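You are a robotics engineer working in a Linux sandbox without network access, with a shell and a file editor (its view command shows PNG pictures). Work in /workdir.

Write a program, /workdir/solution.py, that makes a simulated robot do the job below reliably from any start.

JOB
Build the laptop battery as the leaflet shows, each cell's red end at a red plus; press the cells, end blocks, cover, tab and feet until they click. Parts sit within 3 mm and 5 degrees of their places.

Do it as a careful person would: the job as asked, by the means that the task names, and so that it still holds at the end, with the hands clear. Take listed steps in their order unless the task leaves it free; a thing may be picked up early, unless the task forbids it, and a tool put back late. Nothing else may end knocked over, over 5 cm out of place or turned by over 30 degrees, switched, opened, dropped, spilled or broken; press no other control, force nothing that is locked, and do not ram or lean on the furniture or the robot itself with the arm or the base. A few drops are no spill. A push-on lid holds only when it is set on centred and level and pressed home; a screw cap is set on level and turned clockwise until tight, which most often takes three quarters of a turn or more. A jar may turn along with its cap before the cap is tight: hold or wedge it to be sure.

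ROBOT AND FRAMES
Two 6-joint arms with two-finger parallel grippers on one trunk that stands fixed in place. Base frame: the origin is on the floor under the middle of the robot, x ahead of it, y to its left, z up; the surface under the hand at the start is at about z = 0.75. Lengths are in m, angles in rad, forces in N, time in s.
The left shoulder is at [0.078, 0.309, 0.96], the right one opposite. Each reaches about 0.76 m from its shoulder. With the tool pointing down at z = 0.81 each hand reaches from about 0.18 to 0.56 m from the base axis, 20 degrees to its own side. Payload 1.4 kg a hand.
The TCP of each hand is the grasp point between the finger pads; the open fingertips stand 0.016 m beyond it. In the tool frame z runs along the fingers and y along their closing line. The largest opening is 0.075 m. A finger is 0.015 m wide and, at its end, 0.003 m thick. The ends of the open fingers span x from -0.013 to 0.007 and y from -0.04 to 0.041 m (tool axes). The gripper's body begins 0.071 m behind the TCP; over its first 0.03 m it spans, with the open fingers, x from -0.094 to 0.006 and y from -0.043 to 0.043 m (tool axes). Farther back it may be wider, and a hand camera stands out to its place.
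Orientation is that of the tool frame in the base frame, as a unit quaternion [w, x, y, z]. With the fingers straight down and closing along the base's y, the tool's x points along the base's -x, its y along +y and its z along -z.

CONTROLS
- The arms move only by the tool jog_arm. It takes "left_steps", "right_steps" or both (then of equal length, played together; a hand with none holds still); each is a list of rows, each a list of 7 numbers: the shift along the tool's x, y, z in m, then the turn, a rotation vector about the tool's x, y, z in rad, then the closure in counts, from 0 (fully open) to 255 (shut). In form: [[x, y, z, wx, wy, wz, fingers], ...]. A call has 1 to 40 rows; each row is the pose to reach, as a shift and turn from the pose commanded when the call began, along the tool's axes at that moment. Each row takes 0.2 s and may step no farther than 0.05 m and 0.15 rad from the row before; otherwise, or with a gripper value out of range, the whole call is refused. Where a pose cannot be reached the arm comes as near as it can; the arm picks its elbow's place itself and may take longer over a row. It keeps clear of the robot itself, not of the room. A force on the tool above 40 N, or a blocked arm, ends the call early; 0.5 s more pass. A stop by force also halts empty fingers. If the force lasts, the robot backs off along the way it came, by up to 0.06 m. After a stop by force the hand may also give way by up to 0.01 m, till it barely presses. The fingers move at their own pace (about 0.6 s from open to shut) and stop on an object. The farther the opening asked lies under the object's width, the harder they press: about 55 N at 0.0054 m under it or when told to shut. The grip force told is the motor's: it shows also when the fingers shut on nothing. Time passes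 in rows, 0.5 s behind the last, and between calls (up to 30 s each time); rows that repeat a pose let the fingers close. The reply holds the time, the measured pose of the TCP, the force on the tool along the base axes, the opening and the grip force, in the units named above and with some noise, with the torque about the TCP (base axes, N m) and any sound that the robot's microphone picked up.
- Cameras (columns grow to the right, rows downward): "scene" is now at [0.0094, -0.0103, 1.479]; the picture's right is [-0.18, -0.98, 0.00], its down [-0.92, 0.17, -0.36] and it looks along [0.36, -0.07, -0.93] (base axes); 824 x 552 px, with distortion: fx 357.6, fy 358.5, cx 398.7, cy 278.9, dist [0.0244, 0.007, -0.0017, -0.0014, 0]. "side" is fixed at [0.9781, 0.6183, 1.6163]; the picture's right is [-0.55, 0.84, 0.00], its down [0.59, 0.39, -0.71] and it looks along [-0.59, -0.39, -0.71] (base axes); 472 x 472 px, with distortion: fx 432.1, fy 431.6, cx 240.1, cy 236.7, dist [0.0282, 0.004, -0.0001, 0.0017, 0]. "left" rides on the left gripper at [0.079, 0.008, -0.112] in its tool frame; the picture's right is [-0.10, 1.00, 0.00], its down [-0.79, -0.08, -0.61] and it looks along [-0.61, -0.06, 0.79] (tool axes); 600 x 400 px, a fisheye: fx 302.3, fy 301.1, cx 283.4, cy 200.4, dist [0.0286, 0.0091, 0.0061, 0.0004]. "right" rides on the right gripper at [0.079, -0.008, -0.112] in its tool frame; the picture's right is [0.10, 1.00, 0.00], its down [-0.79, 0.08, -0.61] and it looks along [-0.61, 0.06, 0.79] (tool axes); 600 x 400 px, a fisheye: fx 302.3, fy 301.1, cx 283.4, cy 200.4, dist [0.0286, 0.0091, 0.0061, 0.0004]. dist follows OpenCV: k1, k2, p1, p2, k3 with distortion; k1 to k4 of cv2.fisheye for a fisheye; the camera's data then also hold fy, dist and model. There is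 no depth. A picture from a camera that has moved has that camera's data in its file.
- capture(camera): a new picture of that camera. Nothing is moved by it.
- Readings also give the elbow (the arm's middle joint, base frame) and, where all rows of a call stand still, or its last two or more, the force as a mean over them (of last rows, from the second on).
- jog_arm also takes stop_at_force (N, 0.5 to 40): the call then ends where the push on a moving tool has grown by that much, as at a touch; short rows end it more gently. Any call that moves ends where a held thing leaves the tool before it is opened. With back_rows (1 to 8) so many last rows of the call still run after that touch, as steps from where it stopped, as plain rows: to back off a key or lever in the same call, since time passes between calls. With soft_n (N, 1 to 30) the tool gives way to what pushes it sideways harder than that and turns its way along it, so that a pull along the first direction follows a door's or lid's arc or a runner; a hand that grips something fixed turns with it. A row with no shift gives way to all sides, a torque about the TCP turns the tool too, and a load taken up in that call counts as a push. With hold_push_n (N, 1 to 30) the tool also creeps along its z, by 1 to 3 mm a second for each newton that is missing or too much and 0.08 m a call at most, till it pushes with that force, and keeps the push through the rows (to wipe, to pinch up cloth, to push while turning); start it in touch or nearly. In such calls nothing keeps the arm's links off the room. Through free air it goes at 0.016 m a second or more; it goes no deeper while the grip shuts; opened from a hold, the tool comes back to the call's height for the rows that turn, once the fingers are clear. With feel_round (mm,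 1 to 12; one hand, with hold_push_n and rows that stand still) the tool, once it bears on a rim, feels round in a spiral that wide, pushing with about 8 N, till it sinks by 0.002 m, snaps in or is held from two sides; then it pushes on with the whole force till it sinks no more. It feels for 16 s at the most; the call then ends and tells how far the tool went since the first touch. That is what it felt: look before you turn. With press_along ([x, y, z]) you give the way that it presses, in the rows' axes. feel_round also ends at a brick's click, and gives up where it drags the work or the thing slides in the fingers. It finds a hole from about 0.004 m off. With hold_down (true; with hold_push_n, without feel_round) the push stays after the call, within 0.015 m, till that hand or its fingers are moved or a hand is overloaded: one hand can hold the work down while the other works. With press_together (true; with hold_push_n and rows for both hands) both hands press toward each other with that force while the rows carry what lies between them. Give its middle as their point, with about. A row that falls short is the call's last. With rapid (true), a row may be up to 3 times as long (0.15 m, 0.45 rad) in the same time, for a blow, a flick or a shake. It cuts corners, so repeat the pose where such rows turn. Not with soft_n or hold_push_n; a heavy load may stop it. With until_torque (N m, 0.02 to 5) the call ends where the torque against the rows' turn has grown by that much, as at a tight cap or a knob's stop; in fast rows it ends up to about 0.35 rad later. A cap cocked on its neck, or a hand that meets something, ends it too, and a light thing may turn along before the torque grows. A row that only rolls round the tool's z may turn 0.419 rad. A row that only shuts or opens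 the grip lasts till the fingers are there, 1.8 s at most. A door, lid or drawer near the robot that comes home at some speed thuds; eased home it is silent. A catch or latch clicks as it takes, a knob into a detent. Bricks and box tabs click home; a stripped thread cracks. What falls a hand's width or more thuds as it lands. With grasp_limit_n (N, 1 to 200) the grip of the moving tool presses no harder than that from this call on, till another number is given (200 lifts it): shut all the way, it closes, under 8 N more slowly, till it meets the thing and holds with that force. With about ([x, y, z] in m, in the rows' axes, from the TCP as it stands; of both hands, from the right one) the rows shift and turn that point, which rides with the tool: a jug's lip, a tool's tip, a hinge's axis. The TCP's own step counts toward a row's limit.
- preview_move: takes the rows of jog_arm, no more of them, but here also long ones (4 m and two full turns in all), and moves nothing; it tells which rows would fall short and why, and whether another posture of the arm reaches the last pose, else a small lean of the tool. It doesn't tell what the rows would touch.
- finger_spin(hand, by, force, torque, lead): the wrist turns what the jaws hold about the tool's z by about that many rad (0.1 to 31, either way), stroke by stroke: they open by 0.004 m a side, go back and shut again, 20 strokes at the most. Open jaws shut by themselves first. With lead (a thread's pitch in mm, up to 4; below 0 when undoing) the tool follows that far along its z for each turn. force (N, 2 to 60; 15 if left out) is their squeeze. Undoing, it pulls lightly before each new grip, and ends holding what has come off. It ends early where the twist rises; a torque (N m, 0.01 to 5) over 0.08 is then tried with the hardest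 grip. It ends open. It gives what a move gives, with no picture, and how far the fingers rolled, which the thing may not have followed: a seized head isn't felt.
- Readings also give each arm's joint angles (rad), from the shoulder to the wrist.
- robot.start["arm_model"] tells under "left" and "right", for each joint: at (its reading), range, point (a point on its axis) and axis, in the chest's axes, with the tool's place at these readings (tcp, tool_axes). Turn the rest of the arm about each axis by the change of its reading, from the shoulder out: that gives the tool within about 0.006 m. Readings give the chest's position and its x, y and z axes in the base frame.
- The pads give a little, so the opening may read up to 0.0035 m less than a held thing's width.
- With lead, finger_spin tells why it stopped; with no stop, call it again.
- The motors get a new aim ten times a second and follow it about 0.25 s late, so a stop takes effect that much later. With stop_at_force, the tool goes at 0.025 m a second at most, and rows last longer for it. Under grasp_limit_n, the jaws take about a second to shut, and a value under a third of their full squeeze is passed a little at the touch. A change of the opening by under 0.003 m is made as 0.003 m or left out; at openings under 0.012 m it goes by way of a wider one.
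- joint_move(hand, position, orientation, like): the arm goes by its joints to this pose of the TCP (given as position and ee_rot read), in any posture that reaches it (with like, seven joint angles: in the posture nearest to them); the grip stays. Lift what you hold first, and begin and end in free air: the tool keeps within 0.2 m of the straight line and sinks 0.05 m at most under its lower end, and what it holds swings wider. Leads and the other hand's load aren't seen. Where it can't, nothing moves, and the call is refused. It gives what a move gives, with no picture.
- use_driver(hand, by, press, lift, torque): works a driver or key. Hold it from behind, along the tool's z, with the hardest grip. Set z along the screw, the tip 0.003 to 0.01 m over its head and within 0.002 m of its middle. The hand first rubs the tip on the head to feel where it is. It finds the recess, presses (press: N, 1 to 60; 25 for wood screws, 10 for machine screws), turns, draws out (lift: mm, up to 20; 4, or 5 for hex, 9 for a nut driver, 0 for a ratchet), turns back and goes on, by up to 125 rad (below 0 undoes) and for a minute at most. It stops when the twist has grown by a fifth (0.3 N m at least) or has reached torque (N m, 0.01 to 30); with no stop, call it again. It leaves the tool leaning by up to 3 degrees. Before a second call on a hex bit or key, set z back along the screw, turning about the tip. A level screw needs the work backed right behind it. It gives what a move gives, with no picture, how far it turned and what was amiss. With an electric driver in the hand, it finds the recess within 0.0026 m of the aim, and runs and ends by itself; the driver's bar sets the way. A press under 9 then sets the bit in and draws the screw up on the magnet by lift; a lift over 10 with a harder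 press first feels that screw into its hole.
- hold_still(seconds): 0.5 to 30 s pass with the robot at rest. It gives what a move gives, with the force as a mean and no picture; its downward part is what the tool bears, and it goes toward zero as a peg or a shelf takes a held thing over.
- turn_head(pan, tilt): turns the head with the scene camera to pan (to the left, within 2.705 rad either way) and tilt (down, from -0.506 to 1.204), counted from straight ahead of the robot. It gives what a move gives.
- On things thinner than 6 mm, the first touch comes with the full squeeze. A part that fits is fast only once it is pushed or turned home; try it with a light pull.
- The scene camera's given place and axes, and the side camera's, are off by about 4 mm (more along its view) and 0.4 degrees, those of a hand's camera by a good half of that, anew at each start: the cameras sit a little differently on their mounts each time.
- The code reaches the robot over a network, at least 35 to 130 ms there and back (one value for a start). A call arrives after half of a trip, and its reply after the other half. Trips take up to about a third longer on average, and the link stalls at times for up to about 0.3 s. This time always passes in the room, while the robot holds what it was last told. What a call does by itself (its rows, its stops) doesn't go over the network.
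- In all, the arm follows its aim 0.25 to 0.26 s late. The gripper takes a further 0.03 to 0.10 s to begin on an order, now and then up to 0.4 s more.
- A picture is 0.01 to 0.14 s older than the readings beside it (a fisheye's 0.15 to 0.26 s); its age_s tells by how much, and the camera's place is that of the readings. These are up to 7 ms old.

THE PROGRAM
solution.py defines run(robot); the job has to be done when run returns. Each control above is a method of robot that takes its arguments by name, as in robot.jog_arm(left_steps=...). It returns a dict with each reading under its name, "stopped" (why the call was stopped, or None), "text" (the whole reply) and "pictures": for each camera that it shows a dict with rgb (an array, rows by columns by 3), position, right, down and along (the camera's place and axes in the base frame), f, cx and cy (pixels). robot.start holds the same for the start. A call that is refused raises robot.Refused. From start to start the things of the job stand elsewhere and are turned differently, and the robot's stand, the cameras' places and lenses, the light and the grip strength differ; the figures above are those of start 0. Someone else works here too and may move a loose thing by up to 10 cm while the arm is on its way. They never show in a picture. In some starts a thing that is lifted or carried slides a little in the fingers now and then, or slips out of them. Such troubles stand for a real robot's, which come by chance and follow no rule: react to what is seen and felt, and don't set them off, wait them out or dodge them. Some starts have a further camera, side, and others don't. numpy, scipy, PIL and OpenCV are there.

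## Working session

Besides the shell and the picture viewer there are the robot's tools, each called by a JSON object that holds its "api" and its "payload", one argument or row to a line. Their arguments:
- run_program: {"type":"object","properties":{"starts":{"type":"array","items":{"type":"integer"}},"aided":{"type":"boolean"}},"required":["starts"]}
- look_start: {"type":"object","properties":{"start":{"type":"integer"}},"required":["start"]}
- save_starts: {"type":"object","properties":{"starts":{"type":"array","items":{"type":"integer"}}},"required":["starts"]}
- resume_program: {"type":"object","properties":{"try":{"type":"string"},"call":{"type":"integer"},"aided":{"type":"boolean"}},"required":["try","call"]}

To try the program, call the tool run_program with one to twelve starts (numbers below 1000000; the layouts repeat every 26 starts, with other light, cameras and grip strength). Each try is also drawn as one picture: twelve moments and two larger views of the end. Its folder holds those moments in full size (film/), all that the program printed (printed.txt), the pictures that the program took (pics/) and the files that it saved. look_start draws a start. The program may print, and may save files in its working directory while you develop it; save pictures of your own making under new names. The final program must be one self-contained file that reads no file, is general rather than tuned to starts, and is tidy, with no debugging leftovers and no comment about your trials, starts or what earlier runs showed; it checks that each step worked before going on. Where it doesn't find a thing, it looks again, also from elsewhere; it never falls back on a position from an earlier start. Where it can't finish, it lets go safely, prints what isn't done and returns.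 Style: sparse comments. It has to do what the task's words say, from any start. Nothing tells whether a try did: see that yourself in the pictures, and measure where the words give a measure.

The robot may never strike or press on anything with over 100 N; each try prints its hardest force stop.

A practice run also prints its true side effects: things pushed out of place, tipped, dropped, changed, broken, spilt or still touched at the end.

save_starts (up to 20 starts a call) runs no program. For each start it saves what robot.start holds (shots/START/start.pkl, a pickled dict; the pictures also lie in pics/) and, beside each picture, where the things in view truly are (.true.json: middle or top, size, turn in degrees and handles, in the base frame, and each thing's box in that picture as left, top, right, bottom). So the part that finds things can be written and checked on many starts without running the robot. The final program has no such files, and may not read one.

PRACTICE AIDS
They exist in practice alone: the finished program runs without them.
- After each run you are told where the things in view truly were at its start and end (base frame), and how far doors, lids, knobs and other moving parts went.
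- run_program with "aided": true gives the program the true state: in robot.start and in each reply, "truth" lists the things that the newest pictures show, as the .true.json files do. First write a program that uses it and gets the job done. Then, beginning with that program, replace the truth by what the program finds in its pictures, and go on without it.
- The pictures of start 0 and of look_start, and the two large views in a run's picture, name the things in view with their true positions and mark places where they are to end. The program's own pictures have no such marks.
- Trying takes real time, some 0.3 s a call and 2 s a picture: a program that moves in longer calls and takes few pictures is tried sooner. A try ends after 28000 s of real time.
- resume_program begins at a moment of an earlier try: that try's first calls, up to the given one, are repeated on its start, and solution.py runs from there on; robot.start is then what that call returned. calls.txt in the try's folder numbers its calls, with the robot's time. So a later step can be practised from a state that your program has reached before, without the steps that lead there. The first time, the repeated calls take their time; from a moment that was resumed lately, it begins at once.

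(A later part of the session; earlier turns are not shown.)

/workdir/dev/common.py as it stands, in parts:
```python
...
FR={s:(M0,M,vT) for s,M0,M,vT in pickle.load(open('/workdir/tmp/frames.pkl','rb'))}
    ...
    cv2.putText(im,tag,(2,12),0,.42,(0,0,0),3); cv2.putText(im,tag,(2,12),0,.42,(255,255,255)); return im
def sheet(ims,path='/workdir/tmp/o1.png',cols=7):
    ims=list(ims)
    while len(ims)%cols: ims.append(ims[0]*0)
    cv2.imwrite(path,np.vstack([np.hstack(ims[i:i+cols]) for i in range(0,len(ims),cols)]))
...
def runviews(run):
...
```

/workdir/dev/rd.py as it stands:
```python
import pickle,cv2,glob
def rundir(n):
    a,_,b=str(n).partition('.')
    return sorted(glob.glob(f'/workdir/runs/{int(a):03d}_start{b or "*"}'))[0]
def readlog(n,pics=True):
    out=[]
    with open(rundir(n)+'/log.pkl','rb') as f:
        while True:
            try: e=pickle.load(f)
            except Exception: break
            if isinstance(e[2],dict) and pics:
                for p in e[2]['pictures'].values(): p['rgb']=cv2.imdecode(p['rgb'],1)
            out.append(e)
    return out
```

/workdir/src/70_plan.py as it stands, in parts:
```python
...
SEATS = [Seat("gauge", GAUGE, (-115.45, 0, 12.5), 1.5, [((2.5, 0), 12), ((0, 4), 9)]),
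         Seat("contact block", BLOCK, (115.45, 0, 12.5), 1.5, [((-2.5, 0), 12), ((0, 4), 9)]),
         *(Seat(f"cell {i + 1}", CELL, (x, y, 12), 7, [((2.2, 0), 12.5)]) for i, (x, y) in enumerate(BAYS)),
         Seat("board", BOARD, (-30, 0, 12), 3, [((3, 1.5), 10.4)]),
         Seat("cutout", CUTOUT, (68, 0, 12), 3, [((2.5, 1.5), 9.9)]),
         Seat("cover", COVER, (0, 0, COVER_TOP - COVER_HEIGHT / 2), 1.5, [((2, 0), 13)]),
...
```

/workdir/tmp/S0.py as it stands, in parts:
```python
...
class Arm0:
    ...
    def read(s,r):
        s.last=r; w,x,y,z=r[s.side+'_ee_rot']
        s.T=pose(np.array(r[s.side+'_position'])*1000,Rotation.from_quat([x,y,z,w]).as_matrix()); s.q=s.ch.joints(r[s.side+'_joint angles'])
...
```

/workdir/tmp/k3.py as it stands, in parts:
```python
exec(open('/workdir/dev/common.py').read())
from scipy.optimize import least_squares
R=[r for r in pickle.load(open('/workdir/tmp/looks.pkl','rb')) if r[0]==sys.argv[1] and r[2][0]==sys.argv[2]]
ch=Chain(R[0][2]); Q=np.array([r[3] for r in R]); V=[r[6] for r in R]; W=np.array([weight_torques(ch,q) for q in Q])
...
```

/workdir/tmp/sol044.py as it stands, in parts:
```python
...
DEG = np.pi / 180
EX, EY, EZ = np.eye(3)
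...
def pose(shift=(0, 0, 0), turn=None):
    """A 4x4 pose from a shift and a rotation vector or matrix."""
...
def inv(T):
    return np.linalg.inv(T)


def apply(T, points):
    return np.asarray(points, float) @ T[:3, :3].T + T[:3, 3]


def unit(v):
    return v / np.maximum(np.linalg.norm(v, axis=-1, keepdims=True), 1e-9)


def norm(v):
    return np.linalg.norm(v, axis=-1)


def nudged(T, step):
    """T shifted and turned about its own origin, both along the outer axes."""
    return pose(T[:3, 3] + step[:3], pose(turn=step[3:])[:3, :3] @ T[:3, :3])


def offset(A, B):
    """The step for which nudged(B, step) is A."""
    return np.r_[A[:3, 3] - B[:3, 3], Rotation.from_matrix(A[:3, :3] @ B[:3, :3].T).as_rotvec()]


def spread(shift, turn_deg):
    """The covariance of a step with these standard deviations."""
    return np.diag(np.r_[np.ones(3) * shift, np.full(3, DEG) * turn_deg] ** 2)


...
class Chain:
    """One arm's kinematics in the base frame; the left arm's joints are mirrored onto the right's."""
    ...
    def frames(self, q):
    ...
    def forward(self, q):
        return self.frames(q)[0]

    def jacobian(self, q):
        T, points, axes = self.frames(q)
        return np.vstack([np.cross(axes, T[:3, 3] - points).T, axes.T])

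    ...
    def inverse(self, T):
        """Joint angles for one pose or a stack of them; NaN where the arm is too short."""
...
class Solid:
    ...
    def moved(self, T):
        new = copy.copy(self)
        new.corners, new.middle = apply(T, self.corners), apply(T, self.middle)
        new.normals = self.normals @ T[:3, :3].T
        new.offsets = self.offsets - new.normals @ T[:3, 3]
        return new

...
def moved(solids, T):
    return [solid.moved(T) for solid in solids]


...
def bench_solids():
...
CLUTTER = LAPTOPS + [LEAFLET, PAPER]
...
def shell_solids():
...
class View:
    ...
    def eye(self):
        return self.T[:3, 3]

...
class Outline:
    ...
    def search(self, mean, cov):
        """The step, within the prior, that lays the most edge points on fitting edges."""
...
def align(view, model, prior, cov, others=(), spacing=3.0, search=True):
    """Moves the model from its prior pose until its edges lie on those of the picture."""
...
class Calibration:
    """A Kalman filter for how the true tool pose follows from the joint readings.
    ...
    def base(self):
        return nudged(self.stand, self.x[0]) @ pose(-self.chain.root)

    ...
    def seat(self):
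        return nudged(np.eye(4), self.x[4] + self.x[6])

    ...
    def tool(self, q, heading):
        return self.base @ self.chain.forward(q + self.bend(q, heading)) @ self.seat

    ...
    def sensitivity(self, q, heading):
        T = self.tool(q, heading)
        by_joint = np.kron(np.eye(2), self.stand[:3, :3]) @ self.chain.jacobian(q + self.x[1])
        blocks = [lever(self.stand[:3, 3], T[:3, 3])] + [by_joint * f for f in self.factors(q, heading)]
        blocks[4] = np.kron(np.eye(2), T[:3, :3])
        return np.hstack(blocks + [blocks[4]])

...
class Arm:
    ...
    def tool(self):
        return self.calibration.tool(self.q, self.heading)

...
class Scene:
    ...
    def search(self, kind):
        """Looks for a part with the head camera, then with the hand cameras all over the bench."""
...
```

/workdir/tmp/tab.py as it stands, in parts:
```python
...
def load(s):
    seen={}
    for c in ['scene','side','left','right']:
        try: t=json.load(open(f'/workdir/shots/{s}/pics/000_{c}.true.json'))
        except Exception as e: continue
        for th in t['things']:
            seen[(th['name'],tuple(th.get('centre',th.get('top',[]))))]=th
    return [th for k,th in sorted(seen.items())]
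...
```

```bash
cd /workdir && cat > tmp/k4.py <<'E'
exec(open('/workdir/dev/common.py').read())
ALL=pickle.load(open('/workdir/tmp/looks.pkl','rb'))
def data(run,side):
    R=[r for r in ALL if r[0]==run and r[2][0]==side and r[5][0]>.45 and r[5][1]+r[5][3]>350]
    ch=Chain(R[0][2]); Q=np.array([r[3] for r in R]); mount=inv(ch.forward(Q[0]))@R[0][7]
    V=[r[6]@inv(mount) for r in R]
    B=R[0][6]@inv(R[0][7]); B=pose(B[:3,3]*0,EZ*np.arctan2(B[1,0],B[0,0])); B=pose(R[0][6][:3,3]-apply(B,R[0][7][:3,3]))@B
    cal=Calibration(ch,inv(B)); h=np.zeros(6)
    pr=np.vstack([cal.PRIOR,cal.PASSING*0]); pr[0]=[100,100,20,.008,.008,.2]; pr[1]*=2; pr[4,:3]=2; pr=pr.ravel(); x0=cal.x.ravel().copy()
    w=np.tile(1/np.array([.7,.7,.7,.003,.003,.003]),len(Q))
    for it in range(3):
        H=np.vstack([cal.sensitivity(q,h) for q in Q]); e=np.concatenate([offset(v,cal.tool(q,h)) for q,v in zip(Q,V)]); y=e+H@(cal.x.ravel()-x0)
        A=H*pr*w[:,None]; cal.x=(x0+pr*np.linalg.solve(A.T@A+np.eye(len(pr)),A.T@(y*w))).reshape(-1,6)
    J=H[:,6:12]; Qr=np.repeat(Q,6,0)
    F=[ch.frames(q+cal.x[1]) for q in Q]; Rb=cal.base[:3,:3]
    links=np.vstack([np.vstack([Rb@np.array([unit(p[2]-p[1]),unit(p[3]-p[2]),unit(p[4]-p[3]),unit(p[1]-p[0]),a[1]]).T,np.zeros((3,5))]) for T,p,a in F])
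    ex={'none':np.zeros((len(y),1)),'gain':J*(Qr-Q.mean(0))*.03,'links':links*5,'quad':np.hstack([J*(Qr-Q.mean(0))*.03,J*(Qr-Q.mean(0))**2*.03])}
    for k in (2,4): ex['sin%d'%k]=np.hstack([J*np.sin(k*Qr)*.02,J*np.cos(k*Qr)*.02])
    out={}
    for k,X in ex.items():
        A2=np.hstack([A,X*w[:,None]]); x=np.linalg.solve(A2.T@A2+np.eye(A2.shape[1]),A2.T@(y*w)); r=((y*w-A2@x)/w).reshape(-1,6)
        out[k]=np.sqrt(np.mean(norm(r[:,:3])**2)); 
        if k in('links','gain'): out[k+'x']=x[len(pr):]*(5 if k=='links' else 3)
    print(run,side,len(Q),cal.x[1]*100,' '.join(f'{k} {np.round(v,2 if np.ndim(v)==0 else 1)}' for k,v in out.items()))
np.set_printoptions(precision=1)
for run in ['44.101','44.108','37.97','37.82','44.110','44.102','37.58','35.77']:
    for side in 'rl': data(run,side)
E
python3 tmp/k4.py
```

```text
44.101 r 54 [21.8  1.7 -0.5  7.5  0.7  0.3] none 2.52 gain 2.44 gainx [-0.7 -0.3 -1.7 -1.1  0.2 -0.1] links 2.05 linksx [ -9.7  -5.6  -4.6 -11.6 -11.1] quad 2.23 sin2 2.28 sin4 2.14
44.101 l 113 [ 7.9 -1.4  2.1 -2.4 -0.7 -4.8] none 1.29 gain 1.29 gainx [-0.7 -0.2 -0.1 -0.2 -0.2  0.1] links 1.27 linksx [ 0.2 -2.  -0.8 -4.2  0.7] quad 1.25 sin2 1.25 sin4 1.24
44.108 r 43 [ -8.1  -3.4   8.7 -19.7  -0.7   2.5] none 3.06 gain 2.36 gainx [ 1.6  2.5 -1.9 -0.9 -0.7  0.1] links 2.54 linksx [ 11.4 -11.3   2.7   7.2   0.7] quad 2.2 sin2 2.2 sin4 2.31
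44.108 l 72 [-0.6  0.7  0.7  2.8 -4.2  1.6] none 1.47 gain 1.45 gainx [-0.2 -0.3  0.1  0.4 -0.7 -0.1] links 1.47 linksx [-0.1 -0.1 -0.7 -0.2  0. ] quad 1.43 sin2 1.43 sin4 1.44
37.97 r 109 [-25.2   3.4  -6.    8.2   3.4   1.7] none 2.57 gain 2.39 gainx [-1.3 -5.2 -3.1  0.2 -0.9 -0. ] links 2.38 linksx [-20.2  -8.8  -9.4   8.9  -5.9] quad 2.32 sin2 2.32 sin4 2.33
37.97 l 3 [-0.2 -0.7 -1.2  1.8 -5.5  1. ] none 0.85 gain 0.64 gainx [ 1.8  0.  -0.2  0.8  0.4 -0.5] links 0.79 linksx [1.4 1.4 0.8 1.4 0.8] quad 0.64 sin2 0.6 sin4 0.6
37.82 r 80 [ -0.1   0.3   6.7 -19.4  -0.9   2.7] none 2.75 gain 2.65 gainx [ 0.4  1.  -1.1 -0.6  0.1 -0.3] links 2.68 linksx [ 0.  -5.   1.3  7.8  2.6] quad 2.4 sin2 2.42 sin4 2.51
37.82 l 80 [ 0.6  0.6  0.7  2.8 -4.   1.8] none 1.35 gain 1.34 gainx [-0.1 -0.   0.2  0.2 -0.4 -0. ] links 1.35 linksx [ 0.6 -0.1 -1.  -0.8  0.1] quad 1.32 sin2 1.32 sin4 1.32
44.110 r 36 [ 3.5 -0.7  1.8 -2.7  2.3 -3.7] none 1.56 gain 1.54 gainx [-0.1 -0.1 -0.2 -0.  -0.7 -0.1] links 1.54 linksx [-0.7 -0.7  0.7 -0.7 -0.6] quad 1.51 sin2 1.51 sin4 1.52
44.110 l 49 [ 5.7 -0.7  1.2  1.4 -1.6 -2.4] none 1.36 gain 1.29 gainx [-0.3 -0.7 -0.3 -0.  -1.1 -0. ] links 1.3 linksx [-0.2 -1.9  0.6 -2.1  1.8] quad 1.23 sin2 1.25 sin4 1.29
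44.102 r 32 [-3.1 -0.8  1.  -5.9 -1.4  2.5] none 1.37 gain 1.36 gainx [-0.4 -0.6 -0.4 -0.1 -0.6 -0. ] links 1.32 linksx [-1.4 -1.4 -0.2 -0.  -2.7] quad 1.35 sin2 1.35 sin4 1.35
44.102 l 54 [ 6.4  0.3 -0.5  7.8 -3.5 -8.8] none 1.88 gain 1.88 gainx [-0.2 -0.3 -0.4 -0.  -0.3 -0.1] links 1.81 linksx [-3.8 -2.  -1.8 -1.1  3.1] quad 1.81 sin2 1.81 sin4 1.79
37.58 r 35 [ 7.2 -2.1  2.4 -2.7  2.3 -3.6] none 1.36 gain 1.36 gainx [-0.3 -0.2 -0.2 -0.1 -0.3 -0. ] links 1.37 linksx [-0.9 -0.4 -1.6 -1.7  0. ] quad 1.33 sin2 1.33 sin4 1.33
37.58 l 140 [ 6.9  0.3  0.6  1.1 -1.8 -3.2] none 1.83 gain 1.82 gainx [-0.4 -0.6 -0.  -0.  -0.3 -0.1] links 1.82 linksx [-0.7 -1.2 -1.  -1.9  1.7] quad 1.78 sin2 1.79 sin4 1.8
35.77 r 65 [ 0.   0.5  0.5  0.8  0.3 -2. ] none 1.33 gain 1.32 gainx [-0.1 -0.4  0.1 -0.1 -1.4 -0.1] links 1.32 linksx [ 0.4 -0.8  1.2  1.2 -0.2] quad 1.31 sin2 1.31 sin4 1.31
35.77 l 42 [-3.6  0.1 -0.1  6.8 -2.7  3.5] none 1.8 gain 1.79 gainx [-0.  -1.2 -0.6  0.5 -0.3  0.1] links 1.78 linksx [-1.8 -2.7 -2.5  2.8  0.5] quad 1.78 sin2 1.78 sin4 1.74
```

```bash
cd /workdir && sed -n '/^def align/,/^def /p' src/50_vision.py
```

```text
def align(view, model, prior, cov, others=(), spacing=3.0, search=True):
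    """Moves the model from its prior pose until its edges lie on those of the picture."""
    fit = Fit(prior, cov)
    for slack in ((None, 4.0, 1.5) if search else (3.0, 1.5)):
        outline = Outline(view, moved(model, fit.T), list(others), fit.T[:3, 3], cov * (slack is None), spacing)
        if outline.count < 8:
            return Fit(prior, cov)
        if slack is None:
            fit = Fit(nudged(fit.T, outline.search(np.zeros(6), cov)), cov)
        else:
            step, after, score = outline.refine(offset(prior, fit.T), cov, slack)
            fit = Fit(nudged(fit.T, step), after, score, outline.count)
    return fit
```

```bash
cd /workdir && cat > tmp/k5.py <<'E'
# free refits of the views against the bench (and empty shell)
exec(open('/workdir/dev/common.py').read())
import re
ALL=pickle.load(open('/workdir/tmp/looks.pkl','rb'))
table,*fit_=bench_solids()
out={}
for run in sys.argv[1:]:
    V=runviews(run); marks=[(int(l.split()[0]),l.split('=====')[1].strip()) for l in open(rundir(run)+'/dbg.txt') if '=====' in l]
    for r in ALL:
        if r[0]!=run or r[2]!='right': continue
        n=r[1]; done=sum(m<=n for m,_ in marks)-1
        model=fit_+shell_solids()+[s for seat in SEATS[:max(done,0)] for s in moved(seat.kind.solids,seat.T)]
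        v=V[n]
        for cov in (spread(4,1),spread(4,1)):
            pivot=pose(v.T[:3,3]); pv=pose(apply(v.T,120*EZ))
            f=align(v,moved(model,inv(pv)),pv,cov,[table]+CLUTTER,4.0); v.T=pv@inv(f.T)@v.T
        out[run,n]=(v.T,pv,f.cov,f.score,f.count)
    pickle.dump({k:v for k,v in out.items() if k[0]==run},open(f'/workdir/tmp/free_{run}.pkl','wb'))
E
(python3 tmp/k5.py 44.108 37.82 & python3 tmp/k5.py 44.101 37.97; wait)
cat > tmp/k6.py <<'E'
exec(open('/workdir/dev/common.py').read())
ALL=pickle.load(open('/workdir/tmp/looks.pkl','rb'))
def data(run,show):
    F=pickle.load(open(f'/workdir/tmp/free_{run}.pkl','rb'))
    R=[r for r in ALL if (r[0],r[1]) in F and F[r[0],r[1]][3]>.5 and F[r[0],r[1]][4]>350]
    ch=Chain(R[0][2]); Q=np.array([r[3] for r in R]); mount=inv(ch.forward(Q[0]))@R[0][7]
    V=[F[run,r[1]][0]@inv(mount) for r in R]
    print('free - filter',np.array([offset(F[run,r[1]][0],r[6])[:3] for r in R]).std(0))
    B=R[0][6]@inv(R[0][7]); B=pose(B[:3,3]*0,EZ*np.arctan2(B[1,0],B[0,0])); B=pose(R[0][6][:3,3]-apply(B,R[0][7][:3,3]))@B
    cal=Calibration(ch,inv(B)); h=np.zeros(6)
    pr=np.vstack([cal.PRIOR,cal.PASSING*0]); pr[0]=[100,100,50,.008,.008,.2]; pr[1]=[.001,.1,.1,.1,.1,.1]; pr[4]=[3,3,3,.02,.02,.02]; pr=pr.ravel(); x0=cal.x.ravel().copy()
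    w=np.tile(1/np.array([.7,.7,.7,.003,.003,.003]),len(Q))
    for it in range(3):
        H=np.vstack([cal.sensitivity(q,h) for q in Q]); e=np.concatenate([offset(v,cal.tool(q,h)) for q,v in zip(Q,V)]); y=e+H@(cal.x.ravel()-x0)
        A=H*pr*w[:,None]; cal.x=(x0+pr*np.linalg.solve(A.T@A+np.eye(len(pr)),A.T@(y*w))).reshape(-1,6)
    E=np.array([offset(v,cal.tool(q,h)) for q,v in zip(Q,V)])/[1,1,1,DEG,DEG,DEG]
    np.set_printoptions(precision=3); print(run,len(Q)); print(cal.x[:5], cal.base[2,3]+760); np.set_printoptions(precision=2); print(E.std(0))
    if show:
      for r,e in zip(R,E):
        if norm(e[:3])>2.8: print(r[1],r[3],e)
for run in sys.argv[1:]: data(run,True)
E
python3 tmp/k6.py 44.108 44.101
```

```text
free - filter [0.39 0.67 0.51]
44.108 36
[[ 14.371 -12.576  41.177  -0.003  -0.004   0.022]
 [  0.     -0.021   0.108  -0.23   -0.004   0.043]
 [  0.      0.002   0.      0.001   0.006   0.   ]
 [  0.002   0.      0.      0.001   0.001   0.003]
 [ -0.663   2.81    1.961  -0.004  -0.001  -0.021]] 28.569230788218874
[1.63 1.45 1.29 0.23 0.15 0.19]
129 [0.41 1.26 0.49 1.08 0.06 0.14] [ 1.24  1.96 -3.7  -0.58 -0.19  0.11]
137 [0.41 1.16 0.68 0.99 0.07 0.13] [ 3.05  1.55 -1.9  -0.05  0.21 -0.17]
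144 [0.41 1.2  0.68 0.95 0.08 0.14] [ 0.09  3.1  -0.89 -0.16 -0.01  0.14]
351 [ 0.47  1.26  0.55  1.03 -0.7  -1.31] [-0.56  3.16 -3.58 -0.46  0.07  0.01]
400 [0.51 1.05 1.07 0.53 0.16 0.19] [ 1.61  2.37  0.97 -0.06 -0.08 -0.28]
405 [ 0.48  0.99  1.06  0.65 -0.01 -0.04] [-2.66  0.24  1.57  0.3  -0.15  0.06]
407 [ 0.59  0.93  1.03  0.9  -0.01 -0.05] [ 0.99 -3.02  0.24  0.23 -0.18 -0.18]
540 [ 0.29  1.    1.3   0.92 -0.62  1.61] [-1.02  1.76 -2.34 -0.09 -0.03  0.27]
668 [ 0.56  1.    1.02  0.58 -0.01 -0.04] [-2.53 -2.45 -0.03  0.02 -0.07  0.04]
free - filter [0.57 0.55 0.61]
44.101 54
[[-6.173 13.409  1.756  0.024 -0.     0.005]
 [-0.     0.024  0.022  0.05   0.009  0.015]
 [ 0.     0.001 -0.     0.014  0.003  0.   ]
 [ 0.002  0.     0.     0.     0.     0.004]
 [ 2.324 -1.516  1.645 -0.008  0.005 -0.013]] 3.2440551124457215
[1.21 2.12 1.12 0.15 0.13 0.18]
22 [ 0.07  0.93  1.06  0.86 -0.    0.03] [-2.76 -1.   -1.5   0.11  0.13  0.13]
81 [0.56 0.99 1.03 0.54 0.24 0.43] [ 1.77  2.    1.15  0.14 -0.09 -0.05]
84 [0.57 1.03 1.06 0.48 0.24 0.42] [ 1.21  2.65  1.44  0.35 -0.14 -0.32]
89 [0.52 0.97 1.01 0.6  0.01 0.04] [-2.53 -1.53 -2.58  0.19  0.01  0.09]
296 [ 0.05  0.97  1.02  1.03 -0.01  0.02] [-3.38 -4.66  1.4   0.08 -0.21  0.19]
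307 [0.67 0.98 1.13 0.33 0.36 0.48] [-1.36  2.35  1.02 -0.13  0.23  0.46]
310 [0.67 1.01 1.15 0.28 0.36 0.49] [-1.55  2.84  0.43 -0.1   0.1   0.64]
405 [ 0.47  1.24  0.73  0.38 -0.1   0.08] [-0.95 -6.83  0.2   0.03  0.01  0.17]
433 [ 0.47  1.25  0.69  0.41 -0.09  0.08] [-1.28 -8.3  -0.86 -0.01 -0.01  0.11]
467 [ 0.52  1.22  0.78  0.32  0.05 -0.06] [-1.48 -6.32 -1.88 -0.44  0.12  0.31]
```

```bash
cd /workdir && cat > tmp/k7.py <<'E'
exec(open('/workdir/dev/common.py').read())
import re
ALL=pickle.load(open('/workdir/tmp/looks.pkl','rb'))
def errs(run,side):
    R=[r for r in ALL if r[0]==run and r[2][0]==side and r[5][0]>.45 and r[5][1]+r[5][3]>350]
    M0=FR[int(run.split('.')[1])%26][0]; ch=Chain(R[0][2])
    m=[l for l in open(rundir(run)+'/dbg.txt') if ' mount ' in l][side=='r']; v=np.array(re.search(r'\[(.*)\]',m)[1].split(),float)
    fT=pose(v[:3],Rotation.from_euler('xyz',v[3:],degrees=True).as_matrix())
    told=inv(ch.forward(R[0][3]))@R[0][7]; told=nudged(told,np.mean([offset(inv(ch.forward(r[3]))@r[7],told) for r in R],0)); mount=inv(fT)@told
    return ch,np.array([r[1] for r in R]),np.array([r[3] for r in R]),[r[7]@inv(told) for r in R],[M0@r[6]@inv(mount) for r in R]
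if __name__=='__main__':
    np.set_printoptions(precision=1)
    if len(sys.argv)>1:
        ch,N,Q,RD,TR=errs(*sys.argv[1:3])
        for n,q,a,b in zip(N,Q,RD,TR): print(n,np.array2string(q,precision=2),offset(b,a)/[1,1,1,DEG,DEG,DEG])
    else:
      for run in sorted({r[0] for r in ALL if r[0].startswith('44')}):
        for s in 'rl':
            ch,N,Q,RD,TR=errs(run,s); E=np.array([offset(b,a) for a,b in zip(RD,TR)])/[1,1,1,DEG,DEG,DEG]; print(run,s,E.mean(0),E.std(0))
E
python3 tmp/k7.py;  python3 tmp/k7.py 44.108 r | head -30
```

```text
44.100 r [ 0.1 -0.7  0.  -3.3 -0.8  4.9] [2.5 2.2 1.3 1.4 0.9 0.8]
44.100 l [-2.5  0.3  2.3 -2.4 -1.3  1.4] [1.3 1.2 1.7 0.4 0.4 0.6]
44.101 r [ -1.6 -11.1  -9.5  -2.8   4.    0.2] [2.9 4.1 5.2 1.  0.4 0.1]
44.101 l [-2.  -0.1  1.  -0.4 -1.1  2.2] [1.3 1.6 0.9 0.5 0.6 0.2]
44.102 r [-1.8  2.7  1.2  2.  -2.5 -1.9] [1.2 1.8 1.4 0.4 0.7 0.3]
44.102 l [ 1.5 10.  -4.4  2.7  3.   4.7] [2.8 4.2 3.7 1.1 0.8 0.2]
44.103 r [ 1.3 -3.5 -1.  -1.   0.1  1.8] [1.4 2.  1.4 0.5 0.3 0.2]
44.103 l [ 3.2 10.4 -4.8  4.1  2.  -2. ] [4.2 4.4 3.2 1.1 1.1 0.3]
44.104 r [ 0.8 -9.5 -5.1 -0.1  4.6 -2. ] [2.5 7.2 5.1 1.4 0.5 0.4]
44.104 l [-0.9 -0.8  0.4 -0.1 -1.7  0.3] [0.9 1.2 1.3 0.2 0.2 0.1]
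44.105 r [-0.7  2.   0.3  0.1 -2.3  2.4] [1.7 1.8 1.3 0.4 0.3 0.2]
44.105 l [-0.   5.5 -2.6  1.8  1.7 -0.9] [2.3 3.2 2.3 0.8 0.4 0.2]
44.106 r [-1.6 -7.  -2.9 -0.3  2.1 -2.9] [2.  2.7 1.9 0.5 0.4 0.3]
44.106 l [ 1.3  3.9 -0.7 -0.3  2.  -1.6] [1.1 4.  1.6 1.  0.3 0.2]
44.107 r [ 0.3 -5.8 -2.7 -0.8  1.9 -5.6] [2.8 2.9 2.4 1.6 1.3 0.5]
44.107 l [-0.3  7.4 -3.7  0.7  4.6 -7.6] [3.6 8.5 3.4 2.5 0.5 0.3]
44.108 r [ 4.7  7.   3.4  3.2 -5.4 -1.1] [4.4 3.5 4.4 0.9 0.5 0.3]
44.108 l [-0.2  3.3 -3.6  3.6  0.9 -1. ] [1.4 3.1 2.7 0.7 0.8 0.5]
44.109 r [-0.  -1.8 -1.1 -0.1 -0.5 -0.2] [1.  1.6 1.6 0.2 0.2 0.2]
44.109 l [ 0.2  3.5 -1.7 -0.1  0.2  7.9] [2.8 3.1 1.6 1.9 1.5 0.6]
44.110 r [ 0.1  0.6  1.7 -1.7 -1.7  1.8] [1.2 1.3 1.2 0.3 0.4 0.4]
44.110 l [ 0.1  3.5 -3.   0.9  1.1  1.6] [1.5 2.6 2.3 0.5 0.5 0.2]
44.111 r [ 0.9 -0.3 -0.7 -1.4 -1.   3.1] [1.6 1.7 0.9 0.5 0.5 0.4]
44.111 l [ 2.9  9.9 -4.   1.2  2.5  1.3] [2.1 3.8 3.1 0.8 0.2 0.2]
16 [ 0.33  0.91  1.02  0.96 -0.01  0.  ] [ 6.8  5.6  1.2  2.6 -5.8 -1.3]
18 [ 0.39  0.94  1.07  0.94  0.02 -0.93] [ 4.6  6.5  1.5  3.1 -5.7 -1.5]
20 [ 0.36  0.97  1.06  0.79 -0.03  0.6 ] [ 5.   7.5  4.   2.6 -5.7 -1. ]
22 [ 0.28  0.91  1.07  1.1  -0.   -0.04] [ 6.3  7.9 -3.9  2.3 -6.1 -1.4]
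65 [ 0.39  0.98  1.05  0.7  -0.01 -0.05] [ 3.9  8.1  5.3  3.  -5.6 -1.2]
89 [ 0.37  0.95  1.07  0.7  -0.01 -0.04] [ 4.1  7.7  5.6  3.  -5.7 -1.2]
111 [0.78 0.55 2.04 0.19 0.73 1.12] [-5.5 12.9  8.9  5.6 -5.2 -0.5]
121 [0.41 1.   1.06 0.6  0.1  0.12] [ 3.4  5.4  6.9  3.2 -5.7 -1.3]
124 [0.42 1.04 1.07 0.54 0.11 0.12] [ 2.8  5.7  7.5  3.5 -5.6 -1.1]
129 [0.41 1.26 0.49 1.08 0.06 0.14] [14.4  9.6 -5.4  2.9 -5.  -1.1]
132 [0.41 1.17 0.73 0.93 0.07 0.15] [ 9.5  8.4 -2.9  3.  -4.8 -1. ]
137 [0.41 1.16 0.68 0.99 0.07 0.13] [13.6  7.5 -3.   3.1 -5.1 -1.4]
141 [0.41 1.17 0.66 1.   0.06 0.12] [12.3  9.7 -2.9  3.1 -5.2 -1.2]
144 [0.41 1.2  0.68 0.95 0.08 0.14] [11.3  9.7 -2.1  3.1 -5.3 -1. ]
149 [ 0.4   0.98  1.01  0.76 -0.   -0.04] [ 3.9  8.4  3.7  2.9 -5.5 -1.2]
328 [ 0.23  0.96  1.07  0.56 -0.   -0.04] [ 4.1  1.5  8.4  2.3 -5.9 -1. ]
343 [ 0.48  1.32  0.49  1.05 -0.7  -1.29] [13.3  5.2 -3.2  2.9 -4.6 -1.1]
346 [ 0.48  1.28  0.6   0.94 -0.72 -1.29] [ 8.7  8.7 -0.7  2.9 -4.4 -0.6]
351 [ 0.47  1.26  0.55  1.03 -0.7  -1.31] [10.5  8.  -3.1  2.8 -4.2 -0.9]
355 [ 0.47  1.25  0.59  1.   -0.7  -1.29] [ 9.7  8.1 -3.1  2.7 -4.3 -0.7]
358 [ 0.48  1.28  0.6   0.96 -0.7  -1.3 ] [11.1  5.5 -2.1  2.9 -4.6 -1.1]
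371 [ 0.15  0.9   1.08  0.82  0.01 -0.04] [ 6.6  1.   3.7  1.8 -6.3 -1.3]
383 [0.51 1.02 1.04 0.59 0.16 0.2 ] [ 2.5  7.6  6.6  4.  -5.1 -1.2]
386 [0.51 1.05 1.05 0.54 0.15 0.21] [ 0.8 10.1  6.9  3.9 -5.2 -0.6]
390 [0.51 1.01 1.07 0.57 0.16 0.2 ] [ 2.6  7.4  6.8  3.9 -5.2 -1. ]
393 [0.51 1.05 1.05 0.55 0.15 0.2 ] [ 2.4  6.8  6.9  3.8 -5.2 -1.2]
397 [0.5  1.02 1.05 0.59 0.16 0.2 ] [ 1.4 10.1  6.4  3.9 -5.2 -0.7]
400 [0.51 1.05 1.07 0.53 0.16 0.19] [ 2.4  6.5  6.8  3.8 -5.3 -1.3]
405 [ 0.48  0.99  1.06  0.65 -0.01 -0.04] [ 2.3 10.   5.9  3.6 -5.3 -1.1]
407 [ 0.59  0.93  1.03  0.9  -0.01 -0.05] [ 2.4 10.   1.2  3.8 -4.9 -1.4]
```

```bash
cd /workdir && cat > tmp/k8.py <<'E'
__name__='x'; exec(open('/workdir/tmp/k7.py').read())
import matplotlib; matplotlib.use('Agg'); import matplotlib.pyplot as plt
E
python3 -c "import matplotlib" 2>&1 | tail -1; cat > tmp/k8.py <<'E'
__name__='x'; exec(open('/workdir/tmp/k7.py').read())
rows=[]
for grp in sys.argv[1:]:
    side=grp[-1]; D=[]
    for run in grp[:-1].split(','):
        ch,N,Q,RD,TR=errs(run,side)
        for q,a,b in zip(Q,RD,TR):
            qr,qt=ch.inverse(a),ch.inverse(b); rad=np.array([np.cos(q[0]),np.sin(q[0]),0]); e=offset(b,a)
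            D.append([*q,*(qt-qr),e[:3]@rad,e[:3]@np.cross(EZ,rad),e[2]])
    D=np.array(D); ims=[]
    for xi,xr,yi,yr,tag in ((2,(.3,2.7),7,.15,'d1 vs elbow'),(2,(.3,2.7),8,.3,'d2 vs elbow'),(2,(.3,2.7),9,.3,'d3 vs elbow'),(2,(.3,2.7),12,25,'rad vs elbow'),(2,(.3,2.7),14,25,'z vs elbow')):
        im=np.full((220,280,3),255,np.uint8); cv2.line(im,(0,110),(280,110),(200,200,200)); cv2.rectangle(im,(0,0),(279,219),(0,0,0))
        for d in D:
            if np.isfinite(d[yi]):
                lean=np.clip((np.pi-d[1]-d[2]-d[3]+.2)/1.0,0,1); cv2.circle(im,(int((d[xi]-xr[0])/(xr[1]-xr[0])*280),int(110-d[yi]/yr*110)),2,(int(255*(1-lean)),0,int(255*lean)),-1)
        cv2.putText(im,f'{grp} {tag} +-{yr}',(2,12),0,.38,(0,0,0)); ims.append(im)
    rows.append(np.hstack(ims))
cv2.imwrite('/workdir/tmp/o1.png',np.vstack(rows))
E
python3 tmp/k8.py 44.108,37.82r 44.101,37.75r 44.104r 44.107l 44.103l
```

```text
ModuleNotFoundError: No module named 'matplotlib'
```

View /workdir/tmp/o1.png

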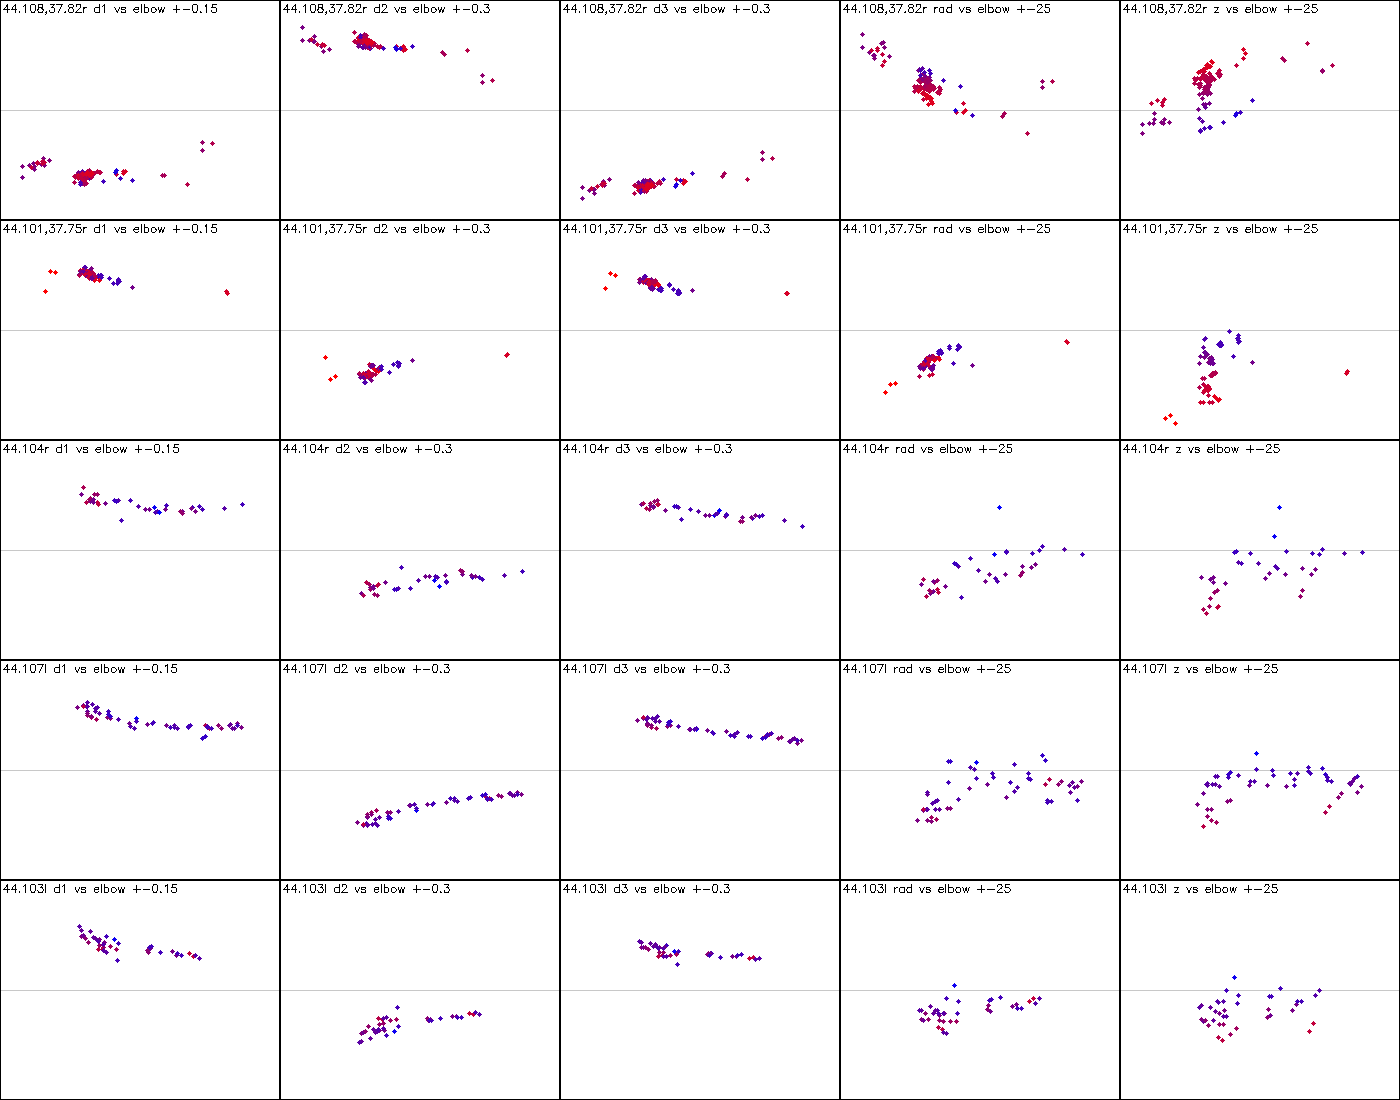

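```bash
cd /workdir && cat > tmp/k9.py <<'E'
__name__='x'; exec(open('/workdir/tmp/k7.py').read())
D=[]
for run in sorted({r[0] for r in ALL}):
    for s in 'rl':
        ch,N,Q,RD,TR=errs(run,s)
        if len(Q)<15: continue
        Q2=[]
        for q,a in zip(Q,RD):
            J=ch.jacobian(q)[:3]; Q2.append(q+J.T@np.linalg.solve(J@J.T+1e4*np.eye(3),a[:3,3]-ch.forward(q)[:3,3]))
        D.append((run,'right' if s=='r' else 'left',N,np.array(Q2),np.array(TR)))
pickle.dump(D,open('/workdir/tmp/armdata.pkl','wb')); print(len(D),len({(int(d[0].split('.')[1])%26,d[1]) for d in D}))
E
python3 tmp/k9.py; cat > tmp/k10.py <<'E'
exec(open('/workdir/dev/common.py').read())
D=pickle.load(open('/workdir/tmp/armdata.pkl','rb')); seen=set(); np.set_printoptions(precision=1); tot=[]
for run,side,N,Q,V in D:
    key=(int(run.split('.')[1])%26,side)
    if key in seen: continue
    seen.add(key); ch=Chain(side); h=np.zeros(6); o=[]
    for stand,z in (([2,2,1,.002,.002,.005],[.05,.1,.2,.2,.2,.2]),([20,20,10,.002,.002,.005],[.005,.005,.005,.2,.2,.2]),([20,20,10,.002,.002,.005],[.05,.1,.2,.2,.2,.2])):
        cal=Calibration(ch,np.eye(4)); pr=np.vstack([cal.PRIOR,cal.PASSING*0]); pr[0]=stand; pr[1]=z; pr=pr.ravel(); x0=cal.x.ravel().copy()
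        w=np.tile(1/np.array([1,1,1,.003,.003,.003]),len(Q))
        for it in range(3):
            H=np.vstack([cal.sensitivity(q,h) for q in Q]); e=np.concatenate([offset(v,cal.tool(q,h)) for q,v in zip(Q,V)]); y=e+H@(cal.x.ravel()-x0)
            A=H*pr*w[:,None]; cal.x=(x0+pr*np.linalg.solve(A.T@A+np.eye(len(pr)),A.T@(y*w))).reshape(-1,6)
        E=np.array([offset(v,cal.tool(q,h)) for q,v in zip(Q,V)]); o.append(np.sqrt(np.mean(norm(E[:,:3])**2)))
    tot.append(o); print(key[0],side[0],np.array(o),cal.x[0,:3],cal.x[1]*100)
print(np.mean(tot,0).round(2).tolist())
E
python3 tmp/k10.py
```

```text
Traceback (most recent call last):
  File "/workdir/tmp/k9.py", line 5, in <module>
    ch,N,Q,RD,TR=errs(run,s)
                 ~~~~^^^^^^^
  File "<string>", line 7, in errs
IndexError: list index out of range
Traceback (most recent call last):
  File "/workdir/tmp/k10.py", line 2, in <module>
    D=pickle.load(open('/workdir/tmp/armdata.pkl','rb')); seen=set(); np.set_printoptions(precision=1); tot=[]
                  ~~~~^^^^^^^^^^^^^^^^^^^^^^^^^^^^^^^^^
FileNotFoundError: [Errno 2] No such file or directory: '/workdir/tmp/armdata.pkl'
```

```bash
cd /workdir && sed -i 's/        ch,N,Q,RD,TR=errs(run,s)/        try: ch,N,Q,RD,TR=errs(run,s)\n        except IndexError: continue/' tmp/k9.py && python3 tmp/k9.py && python3 tmp/k10.py
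```

```text
46 38
6 r [1.3 1.4 1.3] [ 0.1  2.7 -3. ] [ 0.4 -3.3  2.9 -2.7  2.3 -3.6]
6 l [1.8 1.8 1.8] [ 6.1 -1.6  0.8] [-0.1 -0.4  0.7  1.3 -1.7 -3.2]
7 r [1.5 1.5 1.5] [-1.5  4.6 -0.4] [-0.1 -0.4 -0.3  0.   1.7 -6.1]
7 l [1.5 1.4 1.4] [12.9  1.1 -2.7] [ 0.8 -0.9  0.2  4.3  1.4 -1.7]
10 r [1. 1. 1.] [-9.6 -2.6 -3.8] [-1.1 -1.1 -0.4 -3.7 -4.1  1.2]
10 l [1.1 1.1 1.1] [ 2.9 -2.3 -0.1] [ 0.9 -0.4  0.7  0.4  1.2  4.8]
13 r [1.5 1.5 1.5] [-1.4  4.1 -1.5] [-0.9 -1.1  0.7 -1.3  0.1 -2.9]
17 r [1.4 1.4 1.4] [-5.6  0.2 -0.4] [ 0.2 -0.6 -0.2 -3.  -0.6 -4.3]
17 l [1.3 1.2 1.2] [ 1.9  1.7 -3.2] [ 0.2 -1.  -0.1  1.1 -0.1 -5.9]
18 r [1.8 1.8 1.8] [ 5.4  3.8 -0. ] [ 0.4 -0.7 -0.2  2.5  2.8 -6.1]
18 l [1.5 1.5 1.5] [ 2.4 -3.1 -1.3] [-1.2 -1.1  0.5  0.3 -4.2  0.6]
20 r [1.7 1.6 1.6] [18.6 -2.2 -4.1] [ 0.1 -1.3  0.5  6.2 -2.4 -0.8]
20 l [1.2 1.2 1.2] [-15.3   1.6   1.3] [ 1.1 -0.8  0.5 -6.6  2.2 -2.6]
21 r [1.6 1.6 1.6] [-16.3   4.7  -0.4] [-2.4 -2.5  1.1 -6.9 -3.2  0.7]
21 l [1.4 1.4 1.4] [-2.8  3.9  0.9] [-0.6 -1.8  1.6 -4.1 -0.4 -3.3]
23 r [2.4 2.3 2.3] [17.1  0.2 -4.3] [-0.1 -1.2  0.4  7.7  0.4 -1.1]
23 l [1.4 1.4 1.4] [-0.9  2.4 -1.3] [-0.6 -1.9  2.4 -2.9 -0.8 -4.9]
4 r [2.8 2.8 2.7] [-17.3   2.3  15.9] [ -0.7  -0.9   6.8 -19.1  -0.7   2.4]
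4 l [1.4 1.4 1.4] [ 9.7 -2.1 -1.6] [-1.4 -0.1  0.8  2.8 -4.1  1.9]
11 r [1.5 1.6 1.5] [-0.1  0.7 -0.1] [-0.7 -1.1  1.3 -1.4 -1.4 -2.4]
11 l [1.7 1.7 1.7] [15.5  0.5 -2.7] [ 1.  -0.3  0.2  6.1  2.7  0.5]
19 r [2.8 2.7 2.7] [15.2 -0.7 -8.6] [ 1.1 -2.5  1.1  5.2  3.5  1.5]
22 r [1.5 1.5 1.5] [ 3.1  5.5 -4.7] [ 0.7 -1.9  0.7  0.7  2.7 -9.6]
22 l [1.3 1.4 1.3] [-6.8  2.  -1.3] [ 0.8 -2.5  1.5 -4.   2.2 -3. ]
24 r [1.4 1.5 1.4] [-11.5  -0.   -0.2] [-0.9 -2.   1.4 -6.  -1.3  2.6]
24 l [2.  1.9 1.9] [19.1  0.7 -6.5] [-0.7 -1.5 -0.3  8.3 -3.6 -8.7]
25 r [1.1 1.1 1.1] [ 6.3 -0.7 -0.4] [ 0.7  0.   0.8  0.7  0.5 -2.5]
25 l [1.8 1.7 1.7] [16.4 -4.5 -4. ] [-0.4 -1.   0.6  6.8 -2.7  3.7]
0 r [1.6 1.5 1.5] [20.4 -2.9 -3.1] [-1.  -1.5  1.1  6.5 -3.4  3.2]
0 l [1.3 1.3 1.3] [-4.8 -2.2 -0.7] [ 0.3 -1.8  1.2 -3.4 -0.6 -0.1]
1 r [1.5 1.5 1.5] [-6.3 -0.9 -0.1] [ 0.8 -1.1  0.4 -3.9  0.7 -3.5]
1 l [1.4 1.4 1.4] [ 9.  -3.3 -1. ] [ 0.4 -0.5  1.   2.9 -0.5  2. ]
2 r [1.5 1.4 1.4] [ 4.1 -1.5 -2.8] [-1.  -1.  -0.2  2.8 -2.1  4.4]
2 l [1.3 1.3 1.3] [11.5  3.3 -0.3] [-0.1 -0.3  0.7  2.6  2.1  2.7]
3 r [1.5 1.6 1.5] [ 8.8 -2.5  0.2] [ 0.4 -0.8  1.   2.4  1.8 10.8]
3 l [1.5 1.5 1.5] [20.4 -1.7 -4.5] [ 1.1 -0.8  0.4  7.5  3.7 14.1]
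5 r [1.2 1.2 1.2] [ 1.3 -0.7 -1. ] [-0.1 -0.6  0.9 -1.3 -0.7  0.4]
5 l [1.3 1.3 1.3] [ 4.8  1.8 -2. ] [ -0.1  -1.2   0.9   0.9  -2.3 -14.6]
[1.55, 1.54, 1.52]
```

```bash
cd /workdir && cat > tmp/k11.py <<'E'
exec(open('/workdir/dev/common.py').read())
D=pickle.load(open('/workdir/tmp/armdata.pkl','rb')); np.set_printoptions(precision=2)
G={}
for run,side,N,Q,V in D:
    key=(int(run.split('.')[1])%26,side[0])
    if key in ((4,'r'),(23,'r'),(19,'r'),(21,'r'),(24,'l'),(3,'l'),(0,'r')): G[run,side]=(Q,V)
def fit(side,Q,V,lam,rw,clip=9,lin=False):
    ch=Chain(side); h=np.zeros(6); cal=Calibration(ch,np.eye(4)); pr=np.vstack([cal.PRIOR,cal.PASSING*0]); pr[0]=[.3,.3,.2,.001,.001,.003]; pr[1]=[.005,.005,.005,.1,.1,.1]; pr=np.r_[pr.ravel(),20,20,20]; x0=np.r_[cal.x.ravel(),0,0,0]; x=x0.copy()
    w=np.tile(1/np.array([1,1,1,.003,.003,.003]),len(Q)); S=np.diag([1,1,1,rw,rw,rw]); K=[]
    for q in Q:
        J=S@ch.jacobian(q); K.append((J.T@np.linalg.inv(J@J.T+lam**2*np.eye(6)))[:,:3])
    for it in range(4):
        cal.x=x[:42].reshape(-1,6); dq=[k@x[42:] for k in K]; f=[min(1,clip/max(np.abs(d).max(),1e-9)) for d in dq]; Q2=[q+d*g for q,d,g in zip(Q,dq,f)]
        H=[cal.sensitivity(q,h) for q in Q2]; H=np.vstack([np.c_[a,a[:,6:12]@k*g] for a,k,g in zip(H,K,f)]); e=np.concatenate([offset(v,cal.tool(q,h)) for q,v in zip(Q2,V)]); y=e+H@(x-x0)
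        A=H*pr*w[:,None]; x=x0+pr*np.linalg.solve(A.T@A+np.eye(len(pr)),A.T@(y*w))
    return np.sqrt(np.mean(norm(e.reshape(-1,6)[:,:3])**2)),x
if __name__=='__main__':
  print(list(G))
  for lam,rw in ((1,300),(20,300),(30,300),(50,300),(30,1000),(50,1000),(80,1000),(30,100)):
    print(lam,rw,np.array([fit(s,*G[r,s],lam,rw)[0] for r,s in G]))
E
python3 tmp/k11.py
```

```text
[('37.73', 'right'), ('37.75', 'right'), ('37.82', 'right'), ('37.97', 'right'), ('44.101', 'right'), ('44.102', 'left'), ('44.104', 'right'), ('44.107', 'left'), ('44.108', 'right')]
1 300 [1.58 2.21 2.94 2.61 2.36 1.82 1.53 1.37 3.64]
20 300 [1.61 2.16 2.87 2.57 2.34 1.79 1.53 1.34 3.39]
30 300 [1.68 2.12 2.81 2.55 2.31 1.81 1.57 1.37 3.12]
50 300 [1.94 2.13 2.78 2.56 2.27 1.96 1.72 1.6  2.9 ]
30 1000 [1.64 2.09 2.83 2.52 2.19 1.79 1.58 1.34 3.17]
50 1000 [1.88 2.06 2.81 2.52 2.11 1.93 1.76 1.51 2.91]
80 1000 [2.28 2.26 2.86 2.58 2.2  2.32 2.15 1.96 3.09]
30 100 [1.97 2.43 2.8  2.76 2.74 2.13 1.69 1.79 3.1 ]
```

```bash
cd /workdir && sed -i 's/return np.sqrt(np.mean(norm(e.reshape(-1,6)\[:,:3\])\*\*2)),x$/return np.sqrt(np.mean(norm(e.reshape(-1,6)[:,:3])**2)),x,e.reshape(-1,6)/' tmp/k11.py && cat > tmp/k12.py <<'E'
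__name__='x'; exec(open('/workdir/tmp/k11.py').read())
rows=[]
for runs in (('44.108','37.82'),('44.101','37.75'),('37.97',),('37.73',)):
    P=[]
    for run in runs:
        Q,V=G[run,'right']; r,x,E=fit('right',Q,V,1,300); print(run,x[6:12]*100,x[12:18]*1000,x[42:])
        for q,e in zip(Q,E):
            rad=np.array([np.cos(q[0]),np.sin(q[0]),0]); P.append([*q,e[:3]@rad,e[:3]@np.cross(EZ,rad),e[2],np.pi-q[1:4].sum()])
    P=np.array(P); ims=[]
    for xi,xr,yi,tag in ((2,(.3,2.7),6,'rad vs elbow'),(2,(.3,2.7),8,'z vs elbow'),(2,(.3,2.7),7,'tan vs elbow'),(0,(-.6,1.2),6,'rad vs q0'),(0,(-.6,1.2),7,'tan vs q0')):
        im=np.full((220,280,3),255,np.uint8); cv2.line(im,(0,110),(280,110),(200,200,200)); cv2.rectangle(im,(0,0),(279,219),(0,0,0))
        for d in P:
            lean=np.clip((d[9]+.2),0,1); cv2.circle(im,(int((d[xi]-xr[0])/(xr[1]-xr[0])*280),int(110-d[yi]*11)),2,(int(255*(1-lean)),0,int(255*lean)),-1)
        cv2.putText(im,f'{runs[0]} {tag} +-10',(2,12),0,.38,(0,0,0)); ims.append(im)
    rows.append(np.hstack(ims))
cv2.imwrite('/workdir/tmp/o1.png',np.vstack(rows))
E
python3 tmp/k12.py
```

```text
44.108 [ -0.26  -0.34   4.6  -19.19  -0.11   1.73] [ 0.    1.3   5.98 -2.48  5.83  0.  ] [-10.45   2.24  20.28]
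37.82 [ -0.51   0.25   4.38 -18.93  -0.33   2.03] [0.   0.79 5.21 0.38 1.21 0.  ] [-16.33   2.82  18.74]
44.101 [ 0.17 -0.49  0.36  7.26  0.91 -0.58] [0.   0.83 0.85 9.56 2.48 0.  ] [18.82  0.23 -2.41]
37.75 [-0.14 -0.46  0.15  7.31  0.72 -1.2 ] [0.   0.89 1.25 5.34 2.87 0.  ] [17.6   1.   -0.81]
37.97 [ 0.8  -0.94  0.55  4.73  3.5   1.33] [ 0.   -0.17  3.96  3.11 -0.1   0.  ] [16.35  0.17 -4.9 ]
37.73 [-1.68 -1.12  0.72 -7.57 -3.09  0.75] [0.   0.47 2.14 2.64 4.19 0.  ] [-15.84   4.1    2.65]
```

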